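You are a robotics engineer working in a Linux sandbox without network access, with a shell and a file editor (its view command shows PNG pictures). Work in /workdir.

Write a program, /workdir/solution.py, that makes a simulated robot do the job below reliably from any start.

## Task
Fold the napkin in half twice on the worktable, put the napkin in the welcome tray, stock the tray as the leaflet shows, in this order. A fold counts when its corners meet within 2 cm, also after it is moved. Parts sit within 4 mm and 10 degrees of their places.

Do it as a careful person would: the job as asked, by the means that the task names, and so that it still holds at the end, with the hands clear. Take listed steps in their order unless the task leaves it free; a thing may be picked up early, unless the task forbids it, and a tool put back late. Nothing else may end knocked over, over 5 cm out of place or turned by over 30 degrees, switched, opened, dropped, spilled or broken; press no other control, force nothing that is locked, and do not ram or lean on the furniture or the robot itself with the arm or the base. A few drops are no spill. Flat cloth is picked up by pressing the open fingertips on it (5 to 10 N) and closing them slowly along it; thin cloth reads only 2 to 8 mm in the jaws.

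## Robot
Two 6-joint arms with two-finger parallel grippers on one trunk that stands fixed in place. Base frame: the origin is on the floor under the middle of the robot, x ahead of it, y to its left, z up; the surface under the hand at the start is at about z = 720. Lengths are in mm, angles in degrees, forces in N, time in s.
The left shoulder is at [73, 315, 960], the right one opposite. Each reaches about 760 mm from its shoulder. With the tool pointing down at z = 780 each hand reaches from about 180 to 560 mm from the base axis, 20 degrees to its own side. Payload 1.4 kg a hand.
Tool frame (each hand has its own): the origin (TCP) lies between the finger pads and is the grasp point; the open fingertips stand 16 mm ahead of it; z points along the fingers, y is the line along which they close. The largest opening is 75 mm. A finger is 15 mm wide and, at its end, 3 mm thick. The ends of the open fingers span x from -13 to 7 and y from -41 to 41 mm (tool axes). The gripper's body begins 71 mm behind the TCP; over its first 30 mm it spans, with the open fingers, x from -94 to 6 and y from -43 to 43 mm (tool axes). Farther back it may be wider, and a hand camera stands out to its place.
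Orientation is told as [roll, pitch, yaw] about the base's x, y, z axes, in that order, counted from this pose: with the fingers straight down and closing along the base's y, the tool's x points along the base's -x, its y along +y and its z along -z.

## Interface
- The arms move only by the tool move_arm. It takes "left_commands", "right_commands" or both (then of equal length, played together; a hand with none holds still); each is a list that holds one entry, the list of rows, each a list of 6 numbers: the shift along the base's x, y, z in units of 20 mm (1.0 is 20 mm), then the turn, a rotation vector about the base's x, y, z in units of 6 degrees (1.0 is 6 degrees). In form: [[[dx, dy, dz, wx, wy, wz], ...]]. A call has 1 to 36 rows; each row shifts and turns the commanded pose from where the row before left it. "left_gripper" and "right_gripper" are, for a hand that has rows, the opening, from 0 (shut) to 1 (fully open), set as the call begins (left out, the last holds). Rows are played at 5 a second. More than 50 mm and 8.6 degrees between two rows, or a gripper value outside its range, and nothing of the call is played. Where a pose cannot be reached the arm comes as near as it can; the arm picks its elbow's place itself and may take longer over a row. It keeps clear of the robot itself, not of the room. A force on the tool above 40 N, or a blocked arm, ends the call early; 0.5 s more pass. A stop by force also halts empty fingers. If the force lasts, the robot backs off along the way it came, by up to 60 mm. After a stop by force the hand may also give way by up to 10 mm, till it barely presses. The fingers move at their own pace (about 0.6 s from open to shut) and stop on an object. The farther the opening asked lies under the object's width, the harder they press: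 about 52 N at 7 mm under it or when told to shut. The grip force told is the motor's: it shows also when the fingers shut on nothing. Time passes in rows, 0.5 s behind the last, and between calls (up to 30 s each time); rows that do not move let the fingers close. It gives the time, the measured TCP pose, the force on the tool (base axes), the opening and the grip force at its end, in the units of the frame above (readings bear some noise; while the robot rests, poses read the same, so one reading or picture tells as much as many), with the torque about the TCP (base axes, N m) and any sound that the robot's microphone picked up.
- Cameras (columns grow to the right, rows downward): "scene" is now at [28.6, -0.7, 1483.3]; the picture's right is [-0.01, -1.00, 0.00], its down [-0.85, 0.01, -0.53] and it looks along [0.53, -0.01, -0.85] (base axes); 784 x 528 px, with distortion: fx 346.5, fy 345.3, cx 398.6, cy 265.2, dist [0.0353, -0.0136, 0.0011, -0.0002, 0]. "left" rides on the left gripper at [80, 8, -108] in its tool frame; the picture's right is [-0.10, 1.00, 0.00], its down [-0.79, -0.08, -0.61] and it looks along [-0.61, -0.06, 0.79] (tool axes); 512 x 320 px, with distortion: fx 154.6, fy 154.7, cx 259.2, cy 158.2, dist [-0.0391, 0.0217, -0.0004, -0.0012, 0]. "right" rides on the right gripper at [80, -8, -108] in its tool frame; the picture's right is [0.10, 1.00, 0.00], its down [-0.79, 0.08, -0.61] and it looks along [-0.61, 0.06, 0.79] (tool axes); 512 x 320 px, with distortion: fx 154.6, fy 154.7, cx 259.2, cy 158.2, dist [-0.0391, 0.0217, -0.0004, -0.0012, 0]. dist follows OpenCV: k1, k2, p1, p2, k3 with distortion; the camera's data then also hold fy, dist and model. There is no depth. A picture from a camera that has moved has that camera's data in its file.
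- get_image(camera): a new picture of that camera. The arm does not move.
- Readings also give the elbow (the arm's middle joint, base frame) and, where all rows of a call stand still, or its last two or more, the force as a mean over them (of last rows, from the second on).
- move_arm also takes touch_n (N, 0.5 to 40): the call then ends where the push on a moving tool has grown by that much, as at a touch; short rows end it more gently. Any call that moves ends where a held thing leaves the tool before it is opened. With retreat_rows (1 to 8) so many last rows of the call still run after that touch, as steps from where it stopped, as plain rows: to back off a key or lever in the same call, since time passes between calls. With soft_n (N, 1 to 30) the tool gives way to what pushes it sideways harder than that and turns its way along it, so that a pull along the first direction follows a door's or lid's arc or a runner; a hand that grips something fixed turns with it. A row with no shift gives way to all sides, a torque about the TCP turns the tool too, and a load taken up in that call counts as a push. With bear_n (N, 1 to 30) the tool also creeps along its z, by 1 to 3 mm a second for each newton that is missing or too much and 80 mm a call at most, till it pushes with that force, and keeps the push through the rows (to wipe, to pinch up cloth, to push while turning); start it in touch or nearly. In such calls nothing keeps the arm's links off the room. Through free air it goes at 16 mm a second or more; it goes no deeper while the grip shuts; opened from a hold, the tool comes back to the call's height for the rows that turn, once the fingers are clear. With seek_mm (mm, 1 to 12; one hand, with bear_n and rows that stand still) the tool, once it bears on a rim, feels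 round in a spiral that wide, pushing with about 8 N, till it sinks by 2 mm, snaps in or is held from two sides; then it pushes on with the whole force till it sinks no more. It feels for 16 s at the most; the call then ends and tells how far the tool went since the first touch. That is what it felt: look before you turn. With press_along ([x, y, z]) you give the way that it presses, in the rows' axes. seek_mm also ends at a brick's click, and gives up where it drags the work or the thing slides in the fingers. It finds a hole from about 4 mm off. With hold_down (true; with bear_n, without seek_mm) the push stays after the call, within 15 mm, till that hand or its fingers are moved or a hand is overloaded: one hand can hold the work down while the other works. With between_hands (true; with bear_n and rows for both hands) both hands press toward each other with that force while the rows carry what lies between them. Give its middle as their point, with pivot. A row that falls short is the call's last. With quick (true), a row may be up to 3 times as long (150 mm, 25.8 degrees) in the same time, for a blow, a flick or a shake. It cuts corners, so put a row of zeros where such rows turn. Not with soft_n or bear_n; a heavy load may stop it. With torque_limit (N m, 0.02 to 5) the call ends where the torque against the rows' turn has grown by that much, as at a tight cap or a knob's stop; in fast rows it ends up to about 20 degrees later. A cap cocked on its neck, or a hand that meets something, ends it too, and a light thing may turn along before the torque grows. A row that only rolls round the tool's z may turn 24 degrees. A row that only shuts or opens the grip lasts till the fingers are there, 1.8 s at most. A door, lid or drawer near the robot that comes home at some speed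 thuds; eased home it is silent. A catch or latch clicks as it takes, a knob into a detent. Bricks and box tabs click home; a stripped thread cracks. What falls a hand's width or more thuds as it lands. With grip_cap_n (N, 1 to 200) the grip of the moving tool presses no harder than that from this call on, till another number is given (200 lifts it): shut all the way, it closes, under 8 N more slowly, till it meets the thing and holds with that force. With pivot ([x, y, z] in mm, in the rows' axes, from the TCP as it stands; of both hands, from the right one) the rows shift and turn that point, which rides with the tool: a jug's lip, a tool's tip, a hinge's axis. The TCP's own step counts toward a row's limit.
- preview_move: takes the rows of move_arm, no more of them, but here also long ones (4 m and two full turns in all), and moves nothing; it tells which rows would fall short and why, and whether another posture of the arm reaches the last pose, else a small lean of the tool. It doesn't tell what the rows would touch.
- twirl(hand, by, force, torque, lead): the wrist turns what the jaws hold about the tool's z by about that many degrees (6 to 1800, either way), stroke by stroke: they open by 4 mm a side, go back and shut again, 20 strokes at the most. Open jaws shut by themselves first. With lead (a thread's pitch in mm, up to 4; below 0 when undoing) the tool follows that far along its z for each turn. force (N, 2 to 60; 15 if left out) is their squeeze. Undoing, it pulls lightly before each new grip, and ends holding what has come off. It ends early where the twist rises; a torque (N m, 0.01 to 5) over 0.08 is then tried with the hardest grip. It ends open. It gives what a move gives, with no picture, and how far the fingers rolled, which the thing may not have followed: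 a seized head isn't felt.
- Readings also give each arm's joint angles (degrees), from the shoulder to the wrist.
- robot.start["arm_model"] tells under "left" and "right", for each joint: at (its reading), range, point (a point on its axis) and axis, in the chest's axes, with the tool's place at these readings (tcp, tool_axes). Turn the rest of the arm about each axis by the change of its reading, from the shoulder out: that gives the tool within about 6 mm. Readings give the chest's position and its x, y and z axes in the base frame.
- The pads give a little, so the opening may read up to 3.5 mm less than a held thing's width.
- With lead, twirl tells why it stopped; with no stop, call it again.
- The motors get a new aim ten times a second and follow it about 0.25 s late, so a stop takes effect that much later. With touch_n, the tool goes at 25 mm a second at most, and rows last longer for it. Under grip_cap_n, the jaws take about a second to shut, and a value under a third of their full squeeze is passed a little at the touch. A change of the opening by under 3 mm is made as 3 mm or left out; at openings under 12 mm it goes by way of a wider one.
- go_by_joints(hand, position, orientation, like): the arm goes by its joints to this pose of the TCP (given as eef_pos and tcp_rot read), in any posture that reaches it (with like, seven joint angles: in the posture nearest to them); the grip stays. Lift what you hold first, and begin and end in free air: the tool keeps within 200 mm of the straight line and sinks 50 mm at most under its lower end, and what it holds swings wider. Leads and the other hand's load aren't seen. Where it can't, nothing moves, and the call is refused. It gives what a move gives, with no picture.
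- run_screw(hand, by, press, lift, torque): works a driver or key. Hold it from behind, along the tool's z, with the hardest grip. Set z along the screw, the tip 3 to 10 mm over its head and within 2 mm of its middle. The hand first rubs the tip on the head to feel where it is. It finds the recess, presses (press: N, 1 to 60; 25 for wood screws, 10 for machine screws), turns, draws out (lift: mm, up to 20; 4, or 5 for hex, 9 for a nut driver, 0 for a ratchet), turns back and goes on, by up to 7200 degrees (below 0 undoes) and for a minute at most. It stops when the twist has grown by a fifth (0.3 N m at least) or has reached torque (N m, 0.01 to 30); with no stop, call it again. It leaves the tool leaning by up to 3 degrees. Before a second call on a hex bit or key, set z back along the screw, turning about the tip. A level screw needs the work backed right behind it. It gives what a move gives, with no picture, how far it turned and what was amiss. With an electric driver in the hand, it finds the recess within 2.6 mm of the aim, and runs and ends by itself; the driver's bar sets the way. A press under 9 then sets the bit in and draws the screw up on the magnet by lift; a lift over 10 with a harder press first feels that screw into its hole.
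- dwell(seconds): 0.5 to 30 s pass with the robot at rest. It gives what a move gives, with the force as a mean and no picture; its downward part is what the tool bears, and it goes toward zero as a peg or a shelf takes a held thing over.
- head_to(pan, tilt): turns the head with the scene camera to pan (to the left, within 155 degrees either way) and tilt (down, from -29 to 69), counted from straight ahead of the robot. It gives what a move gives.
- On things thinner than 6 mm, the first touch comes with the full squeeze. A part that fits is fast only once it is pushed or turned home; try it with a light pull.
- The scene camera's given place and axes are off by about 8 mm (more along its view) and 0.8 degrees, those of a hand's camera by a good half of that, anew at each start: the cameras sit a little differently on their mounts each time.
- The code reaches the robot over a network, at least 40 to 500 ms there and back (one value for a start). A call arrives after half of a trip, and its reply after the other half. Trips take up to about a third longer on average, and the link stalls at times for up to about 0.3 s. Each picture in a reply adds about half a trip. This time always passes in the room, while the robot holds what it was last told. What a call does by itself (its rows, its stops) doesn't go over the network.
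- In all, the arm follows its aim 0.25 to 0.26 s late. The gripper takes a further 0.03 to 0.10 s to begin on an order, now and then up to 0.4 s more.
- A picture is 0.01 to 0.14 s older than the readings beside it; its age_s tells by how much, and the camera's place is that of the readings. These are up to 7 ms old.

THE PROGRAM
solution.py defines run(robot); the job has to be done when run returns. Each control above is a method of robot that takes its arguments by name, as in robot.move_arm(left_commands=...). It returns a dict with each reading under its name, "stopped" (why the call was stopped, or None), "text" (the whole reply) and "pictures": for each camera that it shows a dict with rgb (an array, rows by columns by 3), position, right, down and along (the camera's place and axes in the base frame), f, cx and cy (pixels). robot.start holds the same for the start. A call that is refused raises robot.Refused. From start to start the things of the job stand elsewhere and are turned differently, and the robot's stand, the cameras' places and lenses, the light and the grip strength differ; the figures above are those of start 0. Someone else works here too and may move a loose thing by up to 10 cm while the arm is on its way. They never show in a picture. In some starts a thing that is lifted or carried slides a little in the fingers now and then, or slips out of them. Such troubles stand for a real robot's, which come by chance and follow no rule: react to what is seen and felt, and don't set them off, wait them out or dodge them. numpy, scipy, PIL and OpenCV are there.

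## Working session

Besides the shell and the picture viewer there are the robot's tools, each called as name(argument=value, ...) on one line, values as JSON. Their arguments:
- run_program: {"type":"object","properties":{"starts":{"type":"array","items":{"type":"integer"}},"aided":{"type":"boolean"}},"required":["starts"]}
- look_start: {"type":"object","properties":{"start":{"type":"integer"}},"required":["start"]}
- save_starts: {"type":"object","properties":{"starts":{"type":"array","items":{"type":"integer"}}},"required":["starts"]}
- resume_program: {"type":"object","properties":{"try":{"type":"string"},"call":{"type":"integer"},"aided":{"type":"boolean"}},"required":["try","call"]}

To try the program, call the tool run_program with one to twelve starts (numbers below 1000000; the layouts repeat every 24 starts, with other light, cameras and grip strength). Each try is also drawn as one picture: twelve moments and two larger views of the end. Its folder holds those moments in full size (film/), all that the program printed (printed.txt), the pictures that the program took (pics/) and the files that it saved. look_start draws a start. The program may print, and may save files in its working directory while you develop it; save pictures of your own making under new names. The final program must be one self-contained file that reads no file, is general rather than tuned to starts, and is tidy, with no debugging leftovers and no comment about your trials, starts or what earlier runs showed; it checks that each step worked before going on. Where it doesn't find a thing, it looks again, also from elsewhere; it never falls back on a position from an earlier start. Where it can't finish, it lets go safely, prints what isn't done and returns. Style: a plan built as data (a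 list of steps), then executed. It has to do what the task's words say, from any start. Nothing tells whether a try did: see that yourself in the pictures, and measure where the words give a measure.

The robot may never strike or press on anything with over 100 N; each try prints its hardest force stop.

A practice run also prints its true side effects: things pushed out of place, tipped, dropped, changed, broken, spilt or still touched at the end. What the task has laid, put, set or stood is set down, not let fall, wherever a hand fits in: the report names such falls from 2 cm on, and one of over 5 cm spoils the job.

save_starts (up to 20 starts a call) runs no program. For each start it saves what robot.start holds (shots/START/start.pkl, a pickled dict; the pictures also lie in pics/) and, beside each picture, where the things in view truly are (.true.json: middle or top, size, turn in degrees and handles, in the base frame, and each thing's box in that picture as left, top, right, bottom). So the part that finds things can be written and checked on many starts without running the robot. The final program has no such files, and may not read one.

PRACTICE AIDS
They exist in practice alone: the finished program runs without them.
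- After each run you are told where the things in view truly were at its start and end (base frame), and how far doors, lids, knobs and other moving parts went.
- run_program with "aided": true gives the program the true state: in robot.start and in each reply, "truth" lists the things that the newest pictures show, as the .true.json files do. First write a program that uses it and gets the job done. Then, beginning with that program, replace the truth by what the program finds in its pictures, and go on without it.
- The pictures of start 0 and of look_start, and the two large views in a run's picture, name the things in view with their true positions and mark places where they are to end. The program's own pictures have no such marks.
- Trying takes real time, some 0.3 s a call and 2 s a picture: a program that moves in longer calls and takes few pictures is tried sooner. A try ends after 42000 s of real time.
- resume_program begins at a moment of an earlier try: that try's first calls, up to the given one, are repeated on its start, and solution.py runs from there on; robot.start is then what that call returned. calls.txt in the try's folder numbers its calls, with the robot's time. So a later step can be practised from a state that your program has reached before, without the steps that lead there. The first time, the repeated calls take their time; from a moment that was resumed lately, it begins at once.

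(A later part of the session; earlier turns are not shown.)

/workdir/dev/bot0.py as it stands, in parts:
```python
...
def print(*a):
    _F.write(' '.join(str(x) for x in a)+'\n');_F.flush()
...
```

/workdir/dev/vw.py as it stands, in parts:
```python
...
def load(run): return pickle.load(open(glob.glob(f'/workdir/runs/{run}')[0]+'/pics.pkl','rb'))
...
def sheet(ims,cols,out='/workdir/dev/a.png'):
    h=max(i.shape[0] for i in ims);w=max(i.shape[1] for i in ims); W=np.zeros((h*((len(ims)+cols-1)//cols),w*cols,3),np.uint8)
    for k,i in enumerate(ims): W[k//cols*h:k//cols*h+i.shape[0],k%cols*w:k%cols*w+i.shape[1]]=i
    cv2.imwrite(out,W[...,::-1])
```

View /workdir/dev/a.png

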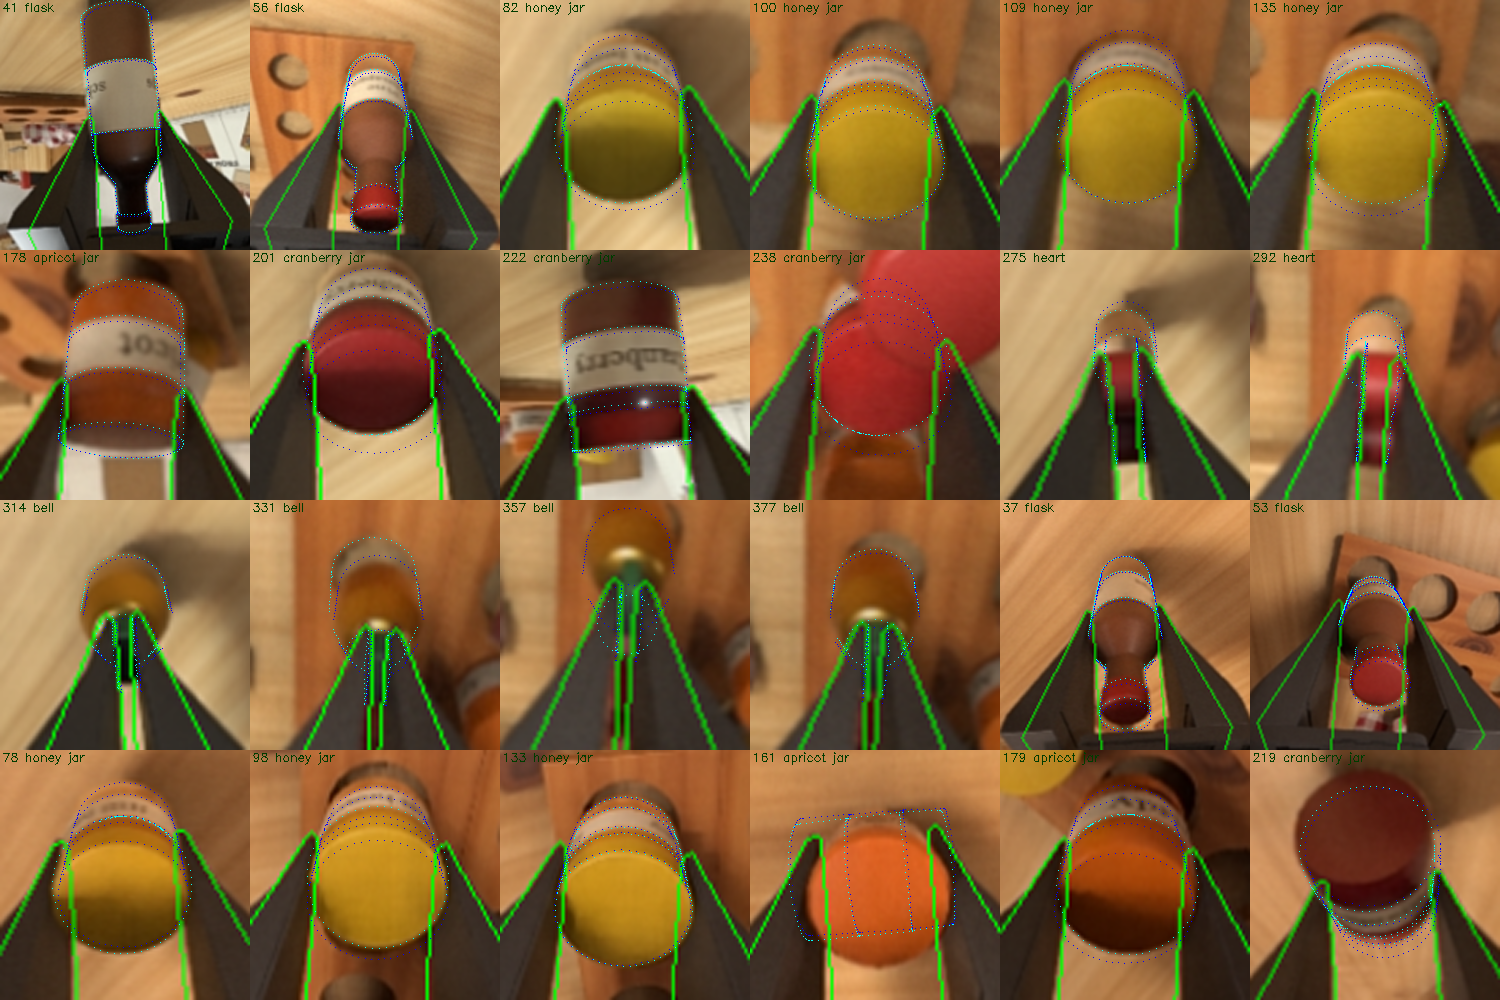

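```bash
cd /workdir/dev; cat > pl.py <<'E'
import sys,re,glob
for r in sys.argv[1:]:
  for f in sorted(glob.glob(f'/workdir/runs/{r}*/log.txt')):
    print('==',f.split('/')[3]); out=[]
    for l in open(f):
        l=re.sub(r' +',' ',l.strip()).replace('[ ','[').replace(' ]',']'); m=re.match(r'\[(\d+) (\d+)s (\d+)r\] (.*)',l)
        if not m: out.append(l[:120]) if 'Error' in l or 'sol.py' in l else 0; continue
        n,b=m[1],m[4]; num=[float(x) for x in re.findall(r'-?\d+\.?\d*',b)]
        if b.startswith('SIGHT'):
            if len(num)<8 or max(map(abs,num[:3]))>4.5 or num[-2]*num[-1]<400 or abs(num[3]-num[4])>6: out.append(f'{n} '+b)
        elif b.startswith('PICK'): out.append(f"\n{n} "+re.sub(r' (pad|open|err|goal) .*?(?= [a-z]+ |$)','',b[5:])+(' >P' if 'goal None' not in b else ''))
        elif b.startswith('inhand'):
            if num[0]<.5 or max(map(abs,num[1:4]))>5 or max(map(abs,num[4:7]))>6 or (len(num)>11 and abs(num[10]-num[11])>6): out.append(b)
        elif b.startswith('rack'):
            if num[0]<.6: out.append(b)
        elif b.startswith('OFF'): off=b.split(' tilt')[0]
        elif b.startswith(('DOWN','SEEK')): out.append((off+' ' if b[0]=='D' and num[2]>4 else '')+b.split(' F ')[0])
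        elif b.startswith('OBSERVE'):
            if len(num)>7: out.append(f'{n} '+b)
        elif b.startswith('SET'):
            if abs(num[2])>4.5: out.append(b)
        elif b.startswith(('TROUBLE','SEATED','FAIL','stopped','!','heap')) and 'since the first' not in b: out.append(b)
    print(' ; '.join(out).replace('; \n','\n')[:int(sys.argv[0] and 5000)])
E
python pl.py 082_start810 | tail -n +7 | cut -c1-700; python pl.py 082_start816 082_start818 082_start831 | cut -c1-600
```

```text
132 right honey jar ypl [47.7 -5. 0.] w 40 cost 0.4 >P ; inhand fit 0.85 shift [-9.7 -0.3 -3.3] turn [-0.6 -23.3 -0.2] err [5.2 2.2 0.9] tilt 24/0 ; inhand fit 0.95 shift [1.2 1.5 -1.2] turn [-0.5 0.2 -0.1] err [2.5 -6.5 0.6] tilt 2/24 ; inhand fit 0.93 shift [-0.5 -0.6 0.1] turn [-0.3 -0. -0.3] err [0.8 -4.8 -1.9] tilt 0/24 ; inhand fit 0.89 shift [0. 0.2 0.1] turn [-0.3 0.1 -0.1] err [1. -4.8 -1.5] tilt 1/25 ; inhand fit 0.91 shift [-0.2 0.2 0.4] turn [-0.2 0. -0.1] err [1. -5.2 -1.6] tilt 2/24 ; OFF [2.4 1.5 12.4] true [0.1 5.1 11.] DOWN [1. -0.4 7.1] ; inhand fit 0.94 shift [0.3 0.1 -0.3] turn [-0.2 0.1 -0.1] err [1.5 -4. -0.2] tilt 0/23 ; inhand fit 0.93 shift [0.2 0.2 -0.2] turn [-0.1 
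175 right apricot jar ypl [59.8 35. 0.] w 40 cost 2.1 >P ; DOWN [-0.4 0.2 1.2] ; SEATED apricot jar [0.5 0.4 0.] tilt 0 
198 left cranberry jar ypl [81.8 5. -0.] w 40 cost 0.4 ; inhand fit 0.80 shift [-25. -0.2 -4.8] turn [0.1 -45.1 0.] err [9.4 -7.7 4.9] tilt 45/1 ; inhand fit 0.86 shift [-1.4 2.3 0.4] turn [-0.8 -0.2 -0.4] err [8.6 6.9 -4.6] tilt 2/44 
219 left cranberry jar ypl [40.2 -36.8 -0.1] w 40 cost 3.7 ; SET [-3.9 2.7 -7.] F [-1.1 1.5 1.] 
235 right cranberry jar ypl [45.5 -5. 0.] w 40 cost 0.4 >P ; inhand fit 0.60 shift [-19.9 -1.5 -8.3] turn [0.2 -39.7 0.1] err [10.8 2.8 4.5] tilt 38/1 ; inhand fit 0.91 shift [1.7 -1.3 -0.2] turn [0.5 0. 0.4] err [0.6 10.9 -2.2] tilt 2/38 ; inhand fit 0.94 shift [-0.3 0.6 -0.8] turn [0.3 0.2 0.5] err [-0.4 11.2 -2.1] tilt 0/39 ; inhand fit 0.93 shift [0.4 -0.6 0.] turn [0.5 0.4 0.4] err [0.2 11.1 -2.3] tilt 1/39 ; OFF [0.5 0.3 13.8] true [-0.2 -10.3 15.] DOWN [0.7 -0.9 9.7] ; inhand fit 0.92 shift [-0.1 0.1 0.2] turn [0. 0. 0.] err [0.7 10.9 -0.9] tilt 2/37 ; inhand fit 0.92 shift [-0.1 0.1 -0.3] turn [-0.1 -0.3 -0.1] err [0.8 11. -0.6] tilt 2/38 ; inhand fit 0.92 shift [-0. 0.1 -0.] turn [-
272 left heart ypl [8.5 -0. 0.] w 9 cost 0.1 
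289 right heart ypl [130.5 -5. 0.] w 9 cost 0.5 >P ; DOWN [2.8 -0.1 -0.7] ; SEATED heart [2. -0.1 0.] tilt 0 yaw -1 
311 left bell ypl [-86.7 -5. 0.] w 6 cost 0.6 
328 right bell ypl [132. -0. 0.] w 6 cost 0.5 >P ; inhand fit 0.70 shift [8.1 -2.6 -0.] turn [2.3 10.8 0.] err [-3.7 -2.2 3.1] tilt 10/4 ; inhand fit 0.51 shift [13.2 -3.5 -1.5] turn [2.9 13.5 -0.7] err [-10.3 -6. 1.] tilt 14/13 ; inhand fit 0.47 shift [-11.5 2. 4.1] turn [-1.1 -13.4 0.3] err [-3.8 -3.3 -3.] tilt 13/27 ; inhand fit 0.64 shift [-14.7 3. 1.3] turn [-1.9 -13.9 0.] err [1. 1.7 -0.2] tilt 14/14 ; TROUBLE the bell keeps turning in the fingers ['stock', 'make', 'insert', 'bring_over'] 
354 right bell ypl [50. -0. 0.] w 6 cost 0.0 >P ; inhand fit 0.68 shift [-30. 0. -10.1] turn [-0. -38.8 -0.] err [19.9 6.1 7.9] tilt 38/1 ; inhand fit 0.53 shift [14.2 0.9 6.7] turn [-0.6 21.1 -0.3] err [14. -8. -4.8] tilt 21/39 ; inhand fit 0.44 shift [-0.6 -1.3 0.3] turn [0.8 -0.3 0.3] err [16.3 1.5 0.5] tilt 1/19 ; TROUBLE the bell cannot be set down as it is held ['make', 'insert', 'bring_over', 'first'] 
374 right bell ypl [8.9 -0. 0.] w 6 cost 0.0 >P ; DOWN [-1.4 -3.3 3.] ; SEATED bell [-0.9 2.4 0.1] tilt 0 yaw 0
== 082_start816

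34 left flask ypl [20.8 -0. 0.] w 40 cost 0.1 
50 right flask ypl [90.7 -15. 0.] w 40 cost 1.3 >P ; DOWN [-1.6 -0.1 -0.9] ; SEATED flask [-0.9 -0.1 0.] tilt 0 
74 left honey jar ypl [117.6 -5. 0.] w 40 cost 1.0 ; inhand fit 0.89 shift [-11.1 -0. -10.8] turn [0.5 -24.7 0.1] err [4.9 -3.8 0.6] tilt 25/1 ; inhand fit 1.00 shift [-0.1 -0.5 -1.] turn [0.4 0. 0.2] err [0.6 -4.2 -1.] tilt 1/24 ; inhand fit 0.99 shift [1. 0.5 0.6] turn [0.4 0.3 0.2] err [5.3 1. -1.] tilt 1/25 
95 right honey jar ypl [54.2 -5. -0.] w 40 cost 0.4 >P ; inhand fit 0.78 shift [-14.1 -0.3 -3.3] turn [-0.1 -26.4 -0.] err [7.1 -1.2 2.9] tilt 26/0 ; inhand fit 0.92 shift [0.3 -0.2 -0.1] turn [-0. 0.1 -0.] err [6.2 1.3 -1.] tilt 2/25 ; inhand fit 0.95 shift [0.4 0.8 -0.2] turn [0.2 -0.1 0.2] err [2.2 -8.8 -0.8] tilt 2/27 ; inhand fit 0.97 shift [-0.3 -0.5 0.2] turn [-0. 0.4 -0.1] err [6.1 -4.2 -1.8] tilt 1/26 ; TROUBLE the honey jar keeps turning in the fingers ['stock', 'make', 'insert', 'bring_over'] 
118 right honey jar ypl [63.5 -5. 0.] w 40 cost 0.4 >P ; ! stopped in row 10 (right hand): the held thing left the tool; the commanded pose is now the measured one ; stopped stopped in row 10 (right hand): the held thing left the tool; the commanded pose is now the measured one ; TROUBLE stopped in row 10 (right hand): the held thing left the tool; the commanded pose is now the measured one ['make', 'insert', 'bring_over', 'follow'] 
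130 right honey jar ypl [43.1 -5. 0.] w 40 cost 0.4 >P ; DOWN [-1. 0.1 -0.8] ; SEATED honey jar [-0.8 0. 0.] tilt 0 
156 left apricot jar ypl [-92.7 -20. 1.9] w 48 cost 1.7 ; ! left hand out of reach, approached as far as the arm can: row 25 (row 25: joint 4 at its end (1 is at the shoulder); short by 13.0 mm and 4.0 degrees) ; inhand fit 0.18 shift [-0.3 -0.7 -0.2] turn [0.9 -0. -1.4] err [3.1 -1.5 -7.1] tilt 89/157 ; TROUBLE a hand fell short of its way ['make', 'set_down', 'bring_over', 'follow'] ; 172 SIGHT apricot jar err [1.5 0.5 -3.5] tilt 4/180 moved [1.3 0.3 -3.5] score 1066 fit 0.58 
176 right apricot jar ypl [46.5 -0. 0.] w 40 cost 0.4 >P ; inhand fit 0.84 shift [-12.5 0.2 -2.2] turn [0.2 -25. -0.] err [3.1 -7.4 -2.] tilt 25/180 ; inhand fit 0.94 shift [-0.1 -1.4 -0.] turn [0.4 -0.2 0.1] err [4.6 2.8 -5.] tilt 0/155 ; inhand fit 0.93 shift [-0.8 0.4 0.4] turn [0.1 -0.2 0.1] err [3.4 1.5 -4.9] tilt 1/153 ; inhand fit 0.97 shift [-0.2 -0.2 0.2] turn [0.2 -0.1 0.1] err [3.5 1.1 -5.9] tilt 1/154 ; inhand fit 0.98 shift [-0.1 -0.2 -0.] turn [0.2 -0.1 0.1] err [4.1 0.2 -5.8] tilt 1/153 ; OFF [-0.9 -1. 15.] true [-5.2 -4.7 20.] DOWN [0.3 -1.9 5.7] ; inhand fit 0.95 shift [-0. -0
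216 left cranberry jar ypl [2.3 29.1 -1.2] w 40 cost 2.4 ; inhand fit 0.56 shift [-0.7 -1.7 0.] turn [-0.4 7.3 -0.2] err [1.1 -6. 0.7] tilt 98/91 
233 right cranberry jar ypl [92.5 44.4 0.] w 40 cost 3.0 
248 right cranberry jar ypl [43. 20. 0.] w 40 cost 2.9 >P ; TROUBLE the cranberry jar cannot be set down as it is held ['make', 'insert', 'bring_over', 'first'] 
268 right cranberry jar ypl [44.4 20. 0.] w 40 cost 2.9 >P ; TROUBLE the cranberry jar cannot be set down as it is held ['make', 'insert', 'bring_over', 'first'] 
287 right cranberry jar ypl [41. 20. 0.] w 40 cost 2.9 >P ; TROUBLE the cranberry jar cannot be set down as it is held ['make', 'insert', 'bring_over', 'first'] 
306 right cranberry jar ypl [43. 20. 0.] w 40 cost 2.9 >P ; TROUBLE the cranberry jar cannot be set down as it is held ['make', 'insert', 'bring_over', 'first'] 
325 right cranberry jar ypl [41.3 20. -0.] w 40 cost 2.9 >P ; File "/workdir/dev/sol.py", line 2624, in stock ; File "/workdir/dev/sol.py", line 2610, in make ; File "/workdir/dev/sol.py", line 2569, in insert ; File "/workdir/dev/sol.py", line 2548, in aim ; File "/workdir/dev/sol.py", line 77, in turn_of ; raise LinAlgError("SVD did not converge") ; numpy.linalg.LinAlgError: SVD did not converge
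== 082_start818

37 left flask ypl [20.1 25. 0.] w 40 cost 0.9 
54 right flask ypl [39.7 20. 0.] w 40 cost 0.5 >P ; File "/workdir/dev/sol.py", line 2624, in stock ; File "/workdir/dev/sol.py", line 2610, in make ; File "/workdir/dev/sol.py", line 2561, in insert ; File "/workdir/dev/sol.py", line 2548, in aim ; File "/workdir/dev/sol.py", line 77, in turn_of ; raise LinAlgError("SVD did not converge") ; numpy.linalg.LinAlgError: SVD did not converge
== 082_start831

36 left flask ypl [-6.4 25. 0.] w 40 cost 0.8 ; inhand fit 0.45 shift [5. -2.7 -2.2] turn [0.5 3.3 -0.2] err [-7. 3.2 9.5] tilt 5/8 ; SET [9. -16.1 9.7] F [-0.7 -1.1 8.9] 
51 right flask ypl [42.3 -0. 0.] w 40 cost 0.0 >P ; OFF [0.2 0.7 17.6] true [1.2 1.3 15.] DOWN [3.1 0.9 11.9] ; DOWN [1.2 -0.4 3.2] ; SEATED flask [3.2 0.3 0.] tilt 0 ; 82 SIGHT honey jar err [1.5 11.3 -2.6] tilt 1/0 moved [4. 11.2 -2.6] score 1995 fit 0.73 
89 right honey jar ypl [62.8 45. -0.] w 40 cost 5.9 >P ; inhand fit 0.45 shift [2.4 1. -1.1] turn [-0.4 7.1 0.5] err [-6.7 2.7 -14.] tilt 8/2 ; File "/workdir/dev/sol.py", line 2624, in stock ; File "/workdir/dev/sol.py", line 2610, in make ; File "/workdir/dev/sol.py", line 2561, in insert ; File "/workdir/dev/sol.py", line 2548, in aim ; File "/workdir/dev/sol.py", line 77, in turn_of ; raise LinAlgError("SVD did not converge") ; numpy.linalg.LinAlgError: SVD did not converge
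```

```bash
cd /workdir/runs; grep -hE "look|PICK|inhand|SIGHT" 082_start831/log.txt | sed -E 's/ +/ /g; s/\[ /[/g; s/resid[^]]*\]//' | cut -c1-165 | head -30; grep -h "look" 082_start81[06]/log.txt | awk '{print $7}' | sort | awk '{a[NR]=$1} END{for(i=1;i<=10;i++) printf a[int(i*NR/10)]" "; print a[1]}'; for r in 810 816 818 831; do for a in left right; do grep "look $a" 082_start$r/log.txt | tail -1 | sed -E 's/.*mount/mount/'; done; done
```

```text
[6 20s 28r] look left fit 0.87 innov [-0.5 -12.7 -5.6] [-3.1 0. 1. ]  at [427.1 42.5 912.1] [-23.9 6.2 -3.3] mount [-3.3 -4. 0.5] 0.86
[7 20s 31r] look right fit 0.92 innov [2.6 -10.8 -4. ] [1.2 0.8 -2.6]  at [428.8 -214.2 909.3] [22.6 -0.8 2.2] mount [3. 0.6 -8.7] 0.82
[9 26s 35r] look left fit 0.90 innov [-2. 1.4 -0.4] [-0.1 -0.4 -0.3]  at [474.9 68.2 902.2] [10.1 7.6 -6.3] mount [-3.2 -3.9 0.5] 0.90
[10 26s 36r] look right fit 0.89 innov [-0.1 -0.4 -0.9] [-0.1 -0.3 0.4]  at [479.7 -210.2 905.9] [-9.3 0.1 -0.1] mount [2.8 0.8 -6.8] 0.96
[12 30s 38r] look left fit 0.88 innov [1.8 0.1 -2. ] [-0.1 -0.4 0.7]  at [420.9 56.5 810. ] [20.6 0.2 -0.2] mount [-3.3 -4. -0. ] 0.93
[13 30s 40r] look right fit 0.86 innov [0.3 -1.7 1.1] [-0.2 0.2 -0. ]  at [417.7 -201.8 812.6] [-20.2 -0.4 -0.3] mount [2.8 0.8 -6.8] 0.96
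[18 45s 53r] look right fit 0.89 innov [-1. -7.7 -3. ] [0. 0.3 0.2]  at [512.7 -79.4 799.2] [0. 8.8 2. ] mount [2.8 0.8 -6.8] 0.96
[33 88s 193r] look left fit 0.88 innov [1.6 -11. -1.1] [-0.6 1. -1.8]  at [632.4 285.7 854. ] [-1.6 23.5 -0.3] mount [-3.5 -3.9 0.2] 0.99
[33 88s 194r] SIGHT flask err [-4.2 0.4 -0.2] tilt 1/0 moved [-0. 0.7 -0.2] score 2171 fit 0.80
[36 95s 198r] PICK left flask ypl [-6.4 25. 0. ] w 40 pad 0.0 open 64 cost 0.8 err [1. 0.7 0.3] goal None [410.5 2.9 720. ]
[39 105s 211r] look left fit 0.68 innov [2.9 0. 2.9] [0.3 0.1 -0.8]  at [405.8 5.8 798.3] [-40.7 23. 0.1] mount [-3.5 -3.9 0.2] 0.99
[39 105s 212r] inhand fit 0.45 shift [5. -2.7 -2.2] turn [0.5 3.3 -0.2] err [-7. 3.2 9.5] tilt 5/8
[48 130s 235r] look right fit 0.84 innov [-3.8 -0.5 -1.7] [-0.5 -0.1 -0.3]  at [405.3 -11.4 848.7] [39.7 -0.1 -0.3] mount [2.8 0.8 -6.8] 0.96
[48 130s 236r] SIGHT flask err [-2.1 1.1 -1.1] tilt 0/0 moved [0.3 0.2 -1.1] score 1279 fit 0.66
[51 137s 240r] PICK right flask ypl [42.3 -0. 0. ] w 40 pad 0.0 open 64 cost 0.0 err [-0.3 1. 0.8] goal 0 [480. -273.6 726. ]
[54 145s 248r] look right fit 0.81 innov [2.2 -0.2 -1.9] [0.3 0.3 0.1]  at [479.7 -276.6 811.8] [5.7 -1.2 0. ] mount [2.8 0.8 -6.8] 0.96
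[54 145s 248r] inhand fit 0.71 shift [-2.7 -1.2 -0.9] turn [0.8 -0.4 -0. ] err [-0.5 0.4 -0.4] tilt 1/1
[59 152s 256r] inhand fit 0.71 shift [-0. 0.1 -1.6] turn [-0. -0.8 -0. ] err [-2.2 2.3 0.9] tilt 2/0
[63 156s 261r] inhand fit 0.73 shift [-0.1 -0.2 0.6] turn [0.1 0.2 -0. ] err [-0.9 2.5 0.6] tilt 2/1
[64 156s 262r] inhand fit 0.70 shift [0.2 -0. -0.3] turn [0. 0. -0.] err [-1.1 2.5 0.9] tilt 2/1
[69 164s 269r] inhand fit 0.70 shift [-0. 0.2 -0.3] turn [-0.1 -0.1 -0. ] err [-3. 3.2 -0. ] tilt 1/0
[73 169s 275r] inhand fit 0.69 shift [0.2 -0.1 -1.3] turn [-0.1 -0.4 0. ] err [-3.1 2. 1.9] tilt 1/0
[82 192s 295r] look right fit 0.86 innov [-0.4 5.5 -1.3] [-1. 1.2 -0.3]  at [521. 153.4 835. ] [50.5 43.3 -0.5] mount [2.9 0.9 -6.9] 0.97
[82 192s 296r] SIGHT honey jar err [1.5 11.3 -2.6] tilt 1/0 moved [4. 11.2 -2.6] score 1995 fit 0.73
[85 198s 301r] look right fit 0.90 innov [-0.2 -12.6 1.9] [-0. 0.4 0.8]  at [528.7 146.1 831.1] [71.6 44.1 -0.6] mount [2.9 0.9 -6.9] 0.97
[85 198s 302r] SIGHT honey jar err [-1.6 2.5 -1.4] tilt 1/0 moved [-3.1 -8.8 1.3] score 2041 fit 0.75
[89 206s 308r] PICK right honey jar ypl [62.8 45. -0. ] w 40 pad 8.0 open 48 cost 5.9 err [-3.8 -3.3 -8.7] goal 3 [644.7 -285.9 726. ]
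[92 216s 321r] look right fit 0.96 innov [5.9 -7.6 -3.8] [2.1 -0.5 2. ]  at [635.3 -287.1 787.5] [15.7 44.1 2.3] mount [2.9 0.9 -6.9] 0.97
[92 216s 321r] inhand fit 0.45 shift [2.4 1. -1.1] turn [-0.4 7.1 0.5] err [-6.7 2.7 -14. ] tilt 8/2
0.72 0.79 0.81 0.82 0.82 0.86 0.87 0.88 0.91 0.93 0.42
mount [ -2.1  -2.3 -11.6] 0.98
mount [ 7.4 -0.6 -2.1] 0.98
mount [ 5.1  1.4 -3.3] 0.98
mount [-4.8  0.7 -0.2] 0.97
mount [-3.4  3.1 -2.8] 0.99
mount [ 1.2 -4.8 -6.9] 0.98
mount [-3.5 -3.9  0.2] 0.99
mount [ 2.9  0.9 -6.9] 0.97
```

```bash
cd /workdir/dev; python - <<'E'
from pv import *
P=load('082_start816'); Q=load('082_start831')
ims=[p['view'].rgb for p in P if 150<=p['n']<=162 and p['tag']!='scene'][:2]+[p['view'].rgb for p in Q if p['n'] in (39,40,82) and p['tag']!='scene']+[p['view'].rgb for p in Q if p.get('what')=='inhand'][-1:]
sheet(ims,3); print(len(ims))
E
grep -E "^\[(14[5-9]|15[0-9]|16[01]) " /workdir/runs/082_start816/log.txt | sed -E 's/ +/ /g' | cut -c1-200
```

```text
5
[146 329s 435r] SEATED honey jar [-0.8 0. 0. ] tilt 0
[146 329s 435r] SAVED before2 after call 146
[149 333s 439r] OBSERVE cpu 0.9 tray [ 0.8 -1.3] 0.3 [521.0, -337.0] 166.0
[152 346s 451r] look left fit 0.70 innov [-0.1 -0.6 -2.1] [ 0.4 -0.8 -0.3] resid [-0.2 -0. -0.2] at [263.1 305.9 801.1] [-94.5 -11.4 -1.4] mount [ 5. 1.4 -3.3] 0.98
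[152 346s 452r] SIGHT apricot jar err [ 1. -0.1 -1.9] tilt 92/90 moved [ 1.3 0.1 -1.9] score 2026 fit 0.96
[156 352s 459r] PICK left apricot jar ypl [-92.7 -20. 1.9] w 48 pad 0.0 open 62 cost 1.7 err [-21.6 7.5 -3.8] goal None [406. 76.4 740. ]
[157 355s 463r] grip left 41.8 23.3N nib [237.1 319.9 723.8] [-93.9 -19.8 -4.1] F [-8.6 -2.6 5.7]
[157 355s 463r] level 110.0
[158 361s 471r] ! left hand out of reach, approached as far as the arm can: row 25 (row 25: joint 4 at its end (1 is at the shoulder); short by 13.0 mm and 4.0 degrees)
[159 362s 472r] level 8.0
[161 366s 477r] look left fit 0.82 innov [ 0.4 3.9 -2.9] [-0. -0. 0.] resid [ 0. 0.1 -0. ] at [353.2 7.6 746.4] [ 1.3 -0.3 0.3] mount [ 5. 1.4 -3.3] 0.98
[161 366s 477r] inhand fit 0.18 shift [-0.3 -0.7 -0.2] turn [ 0.9 -0. -1.4] err [ 3.1 -1.5 -7.1] tilt 89/157
```

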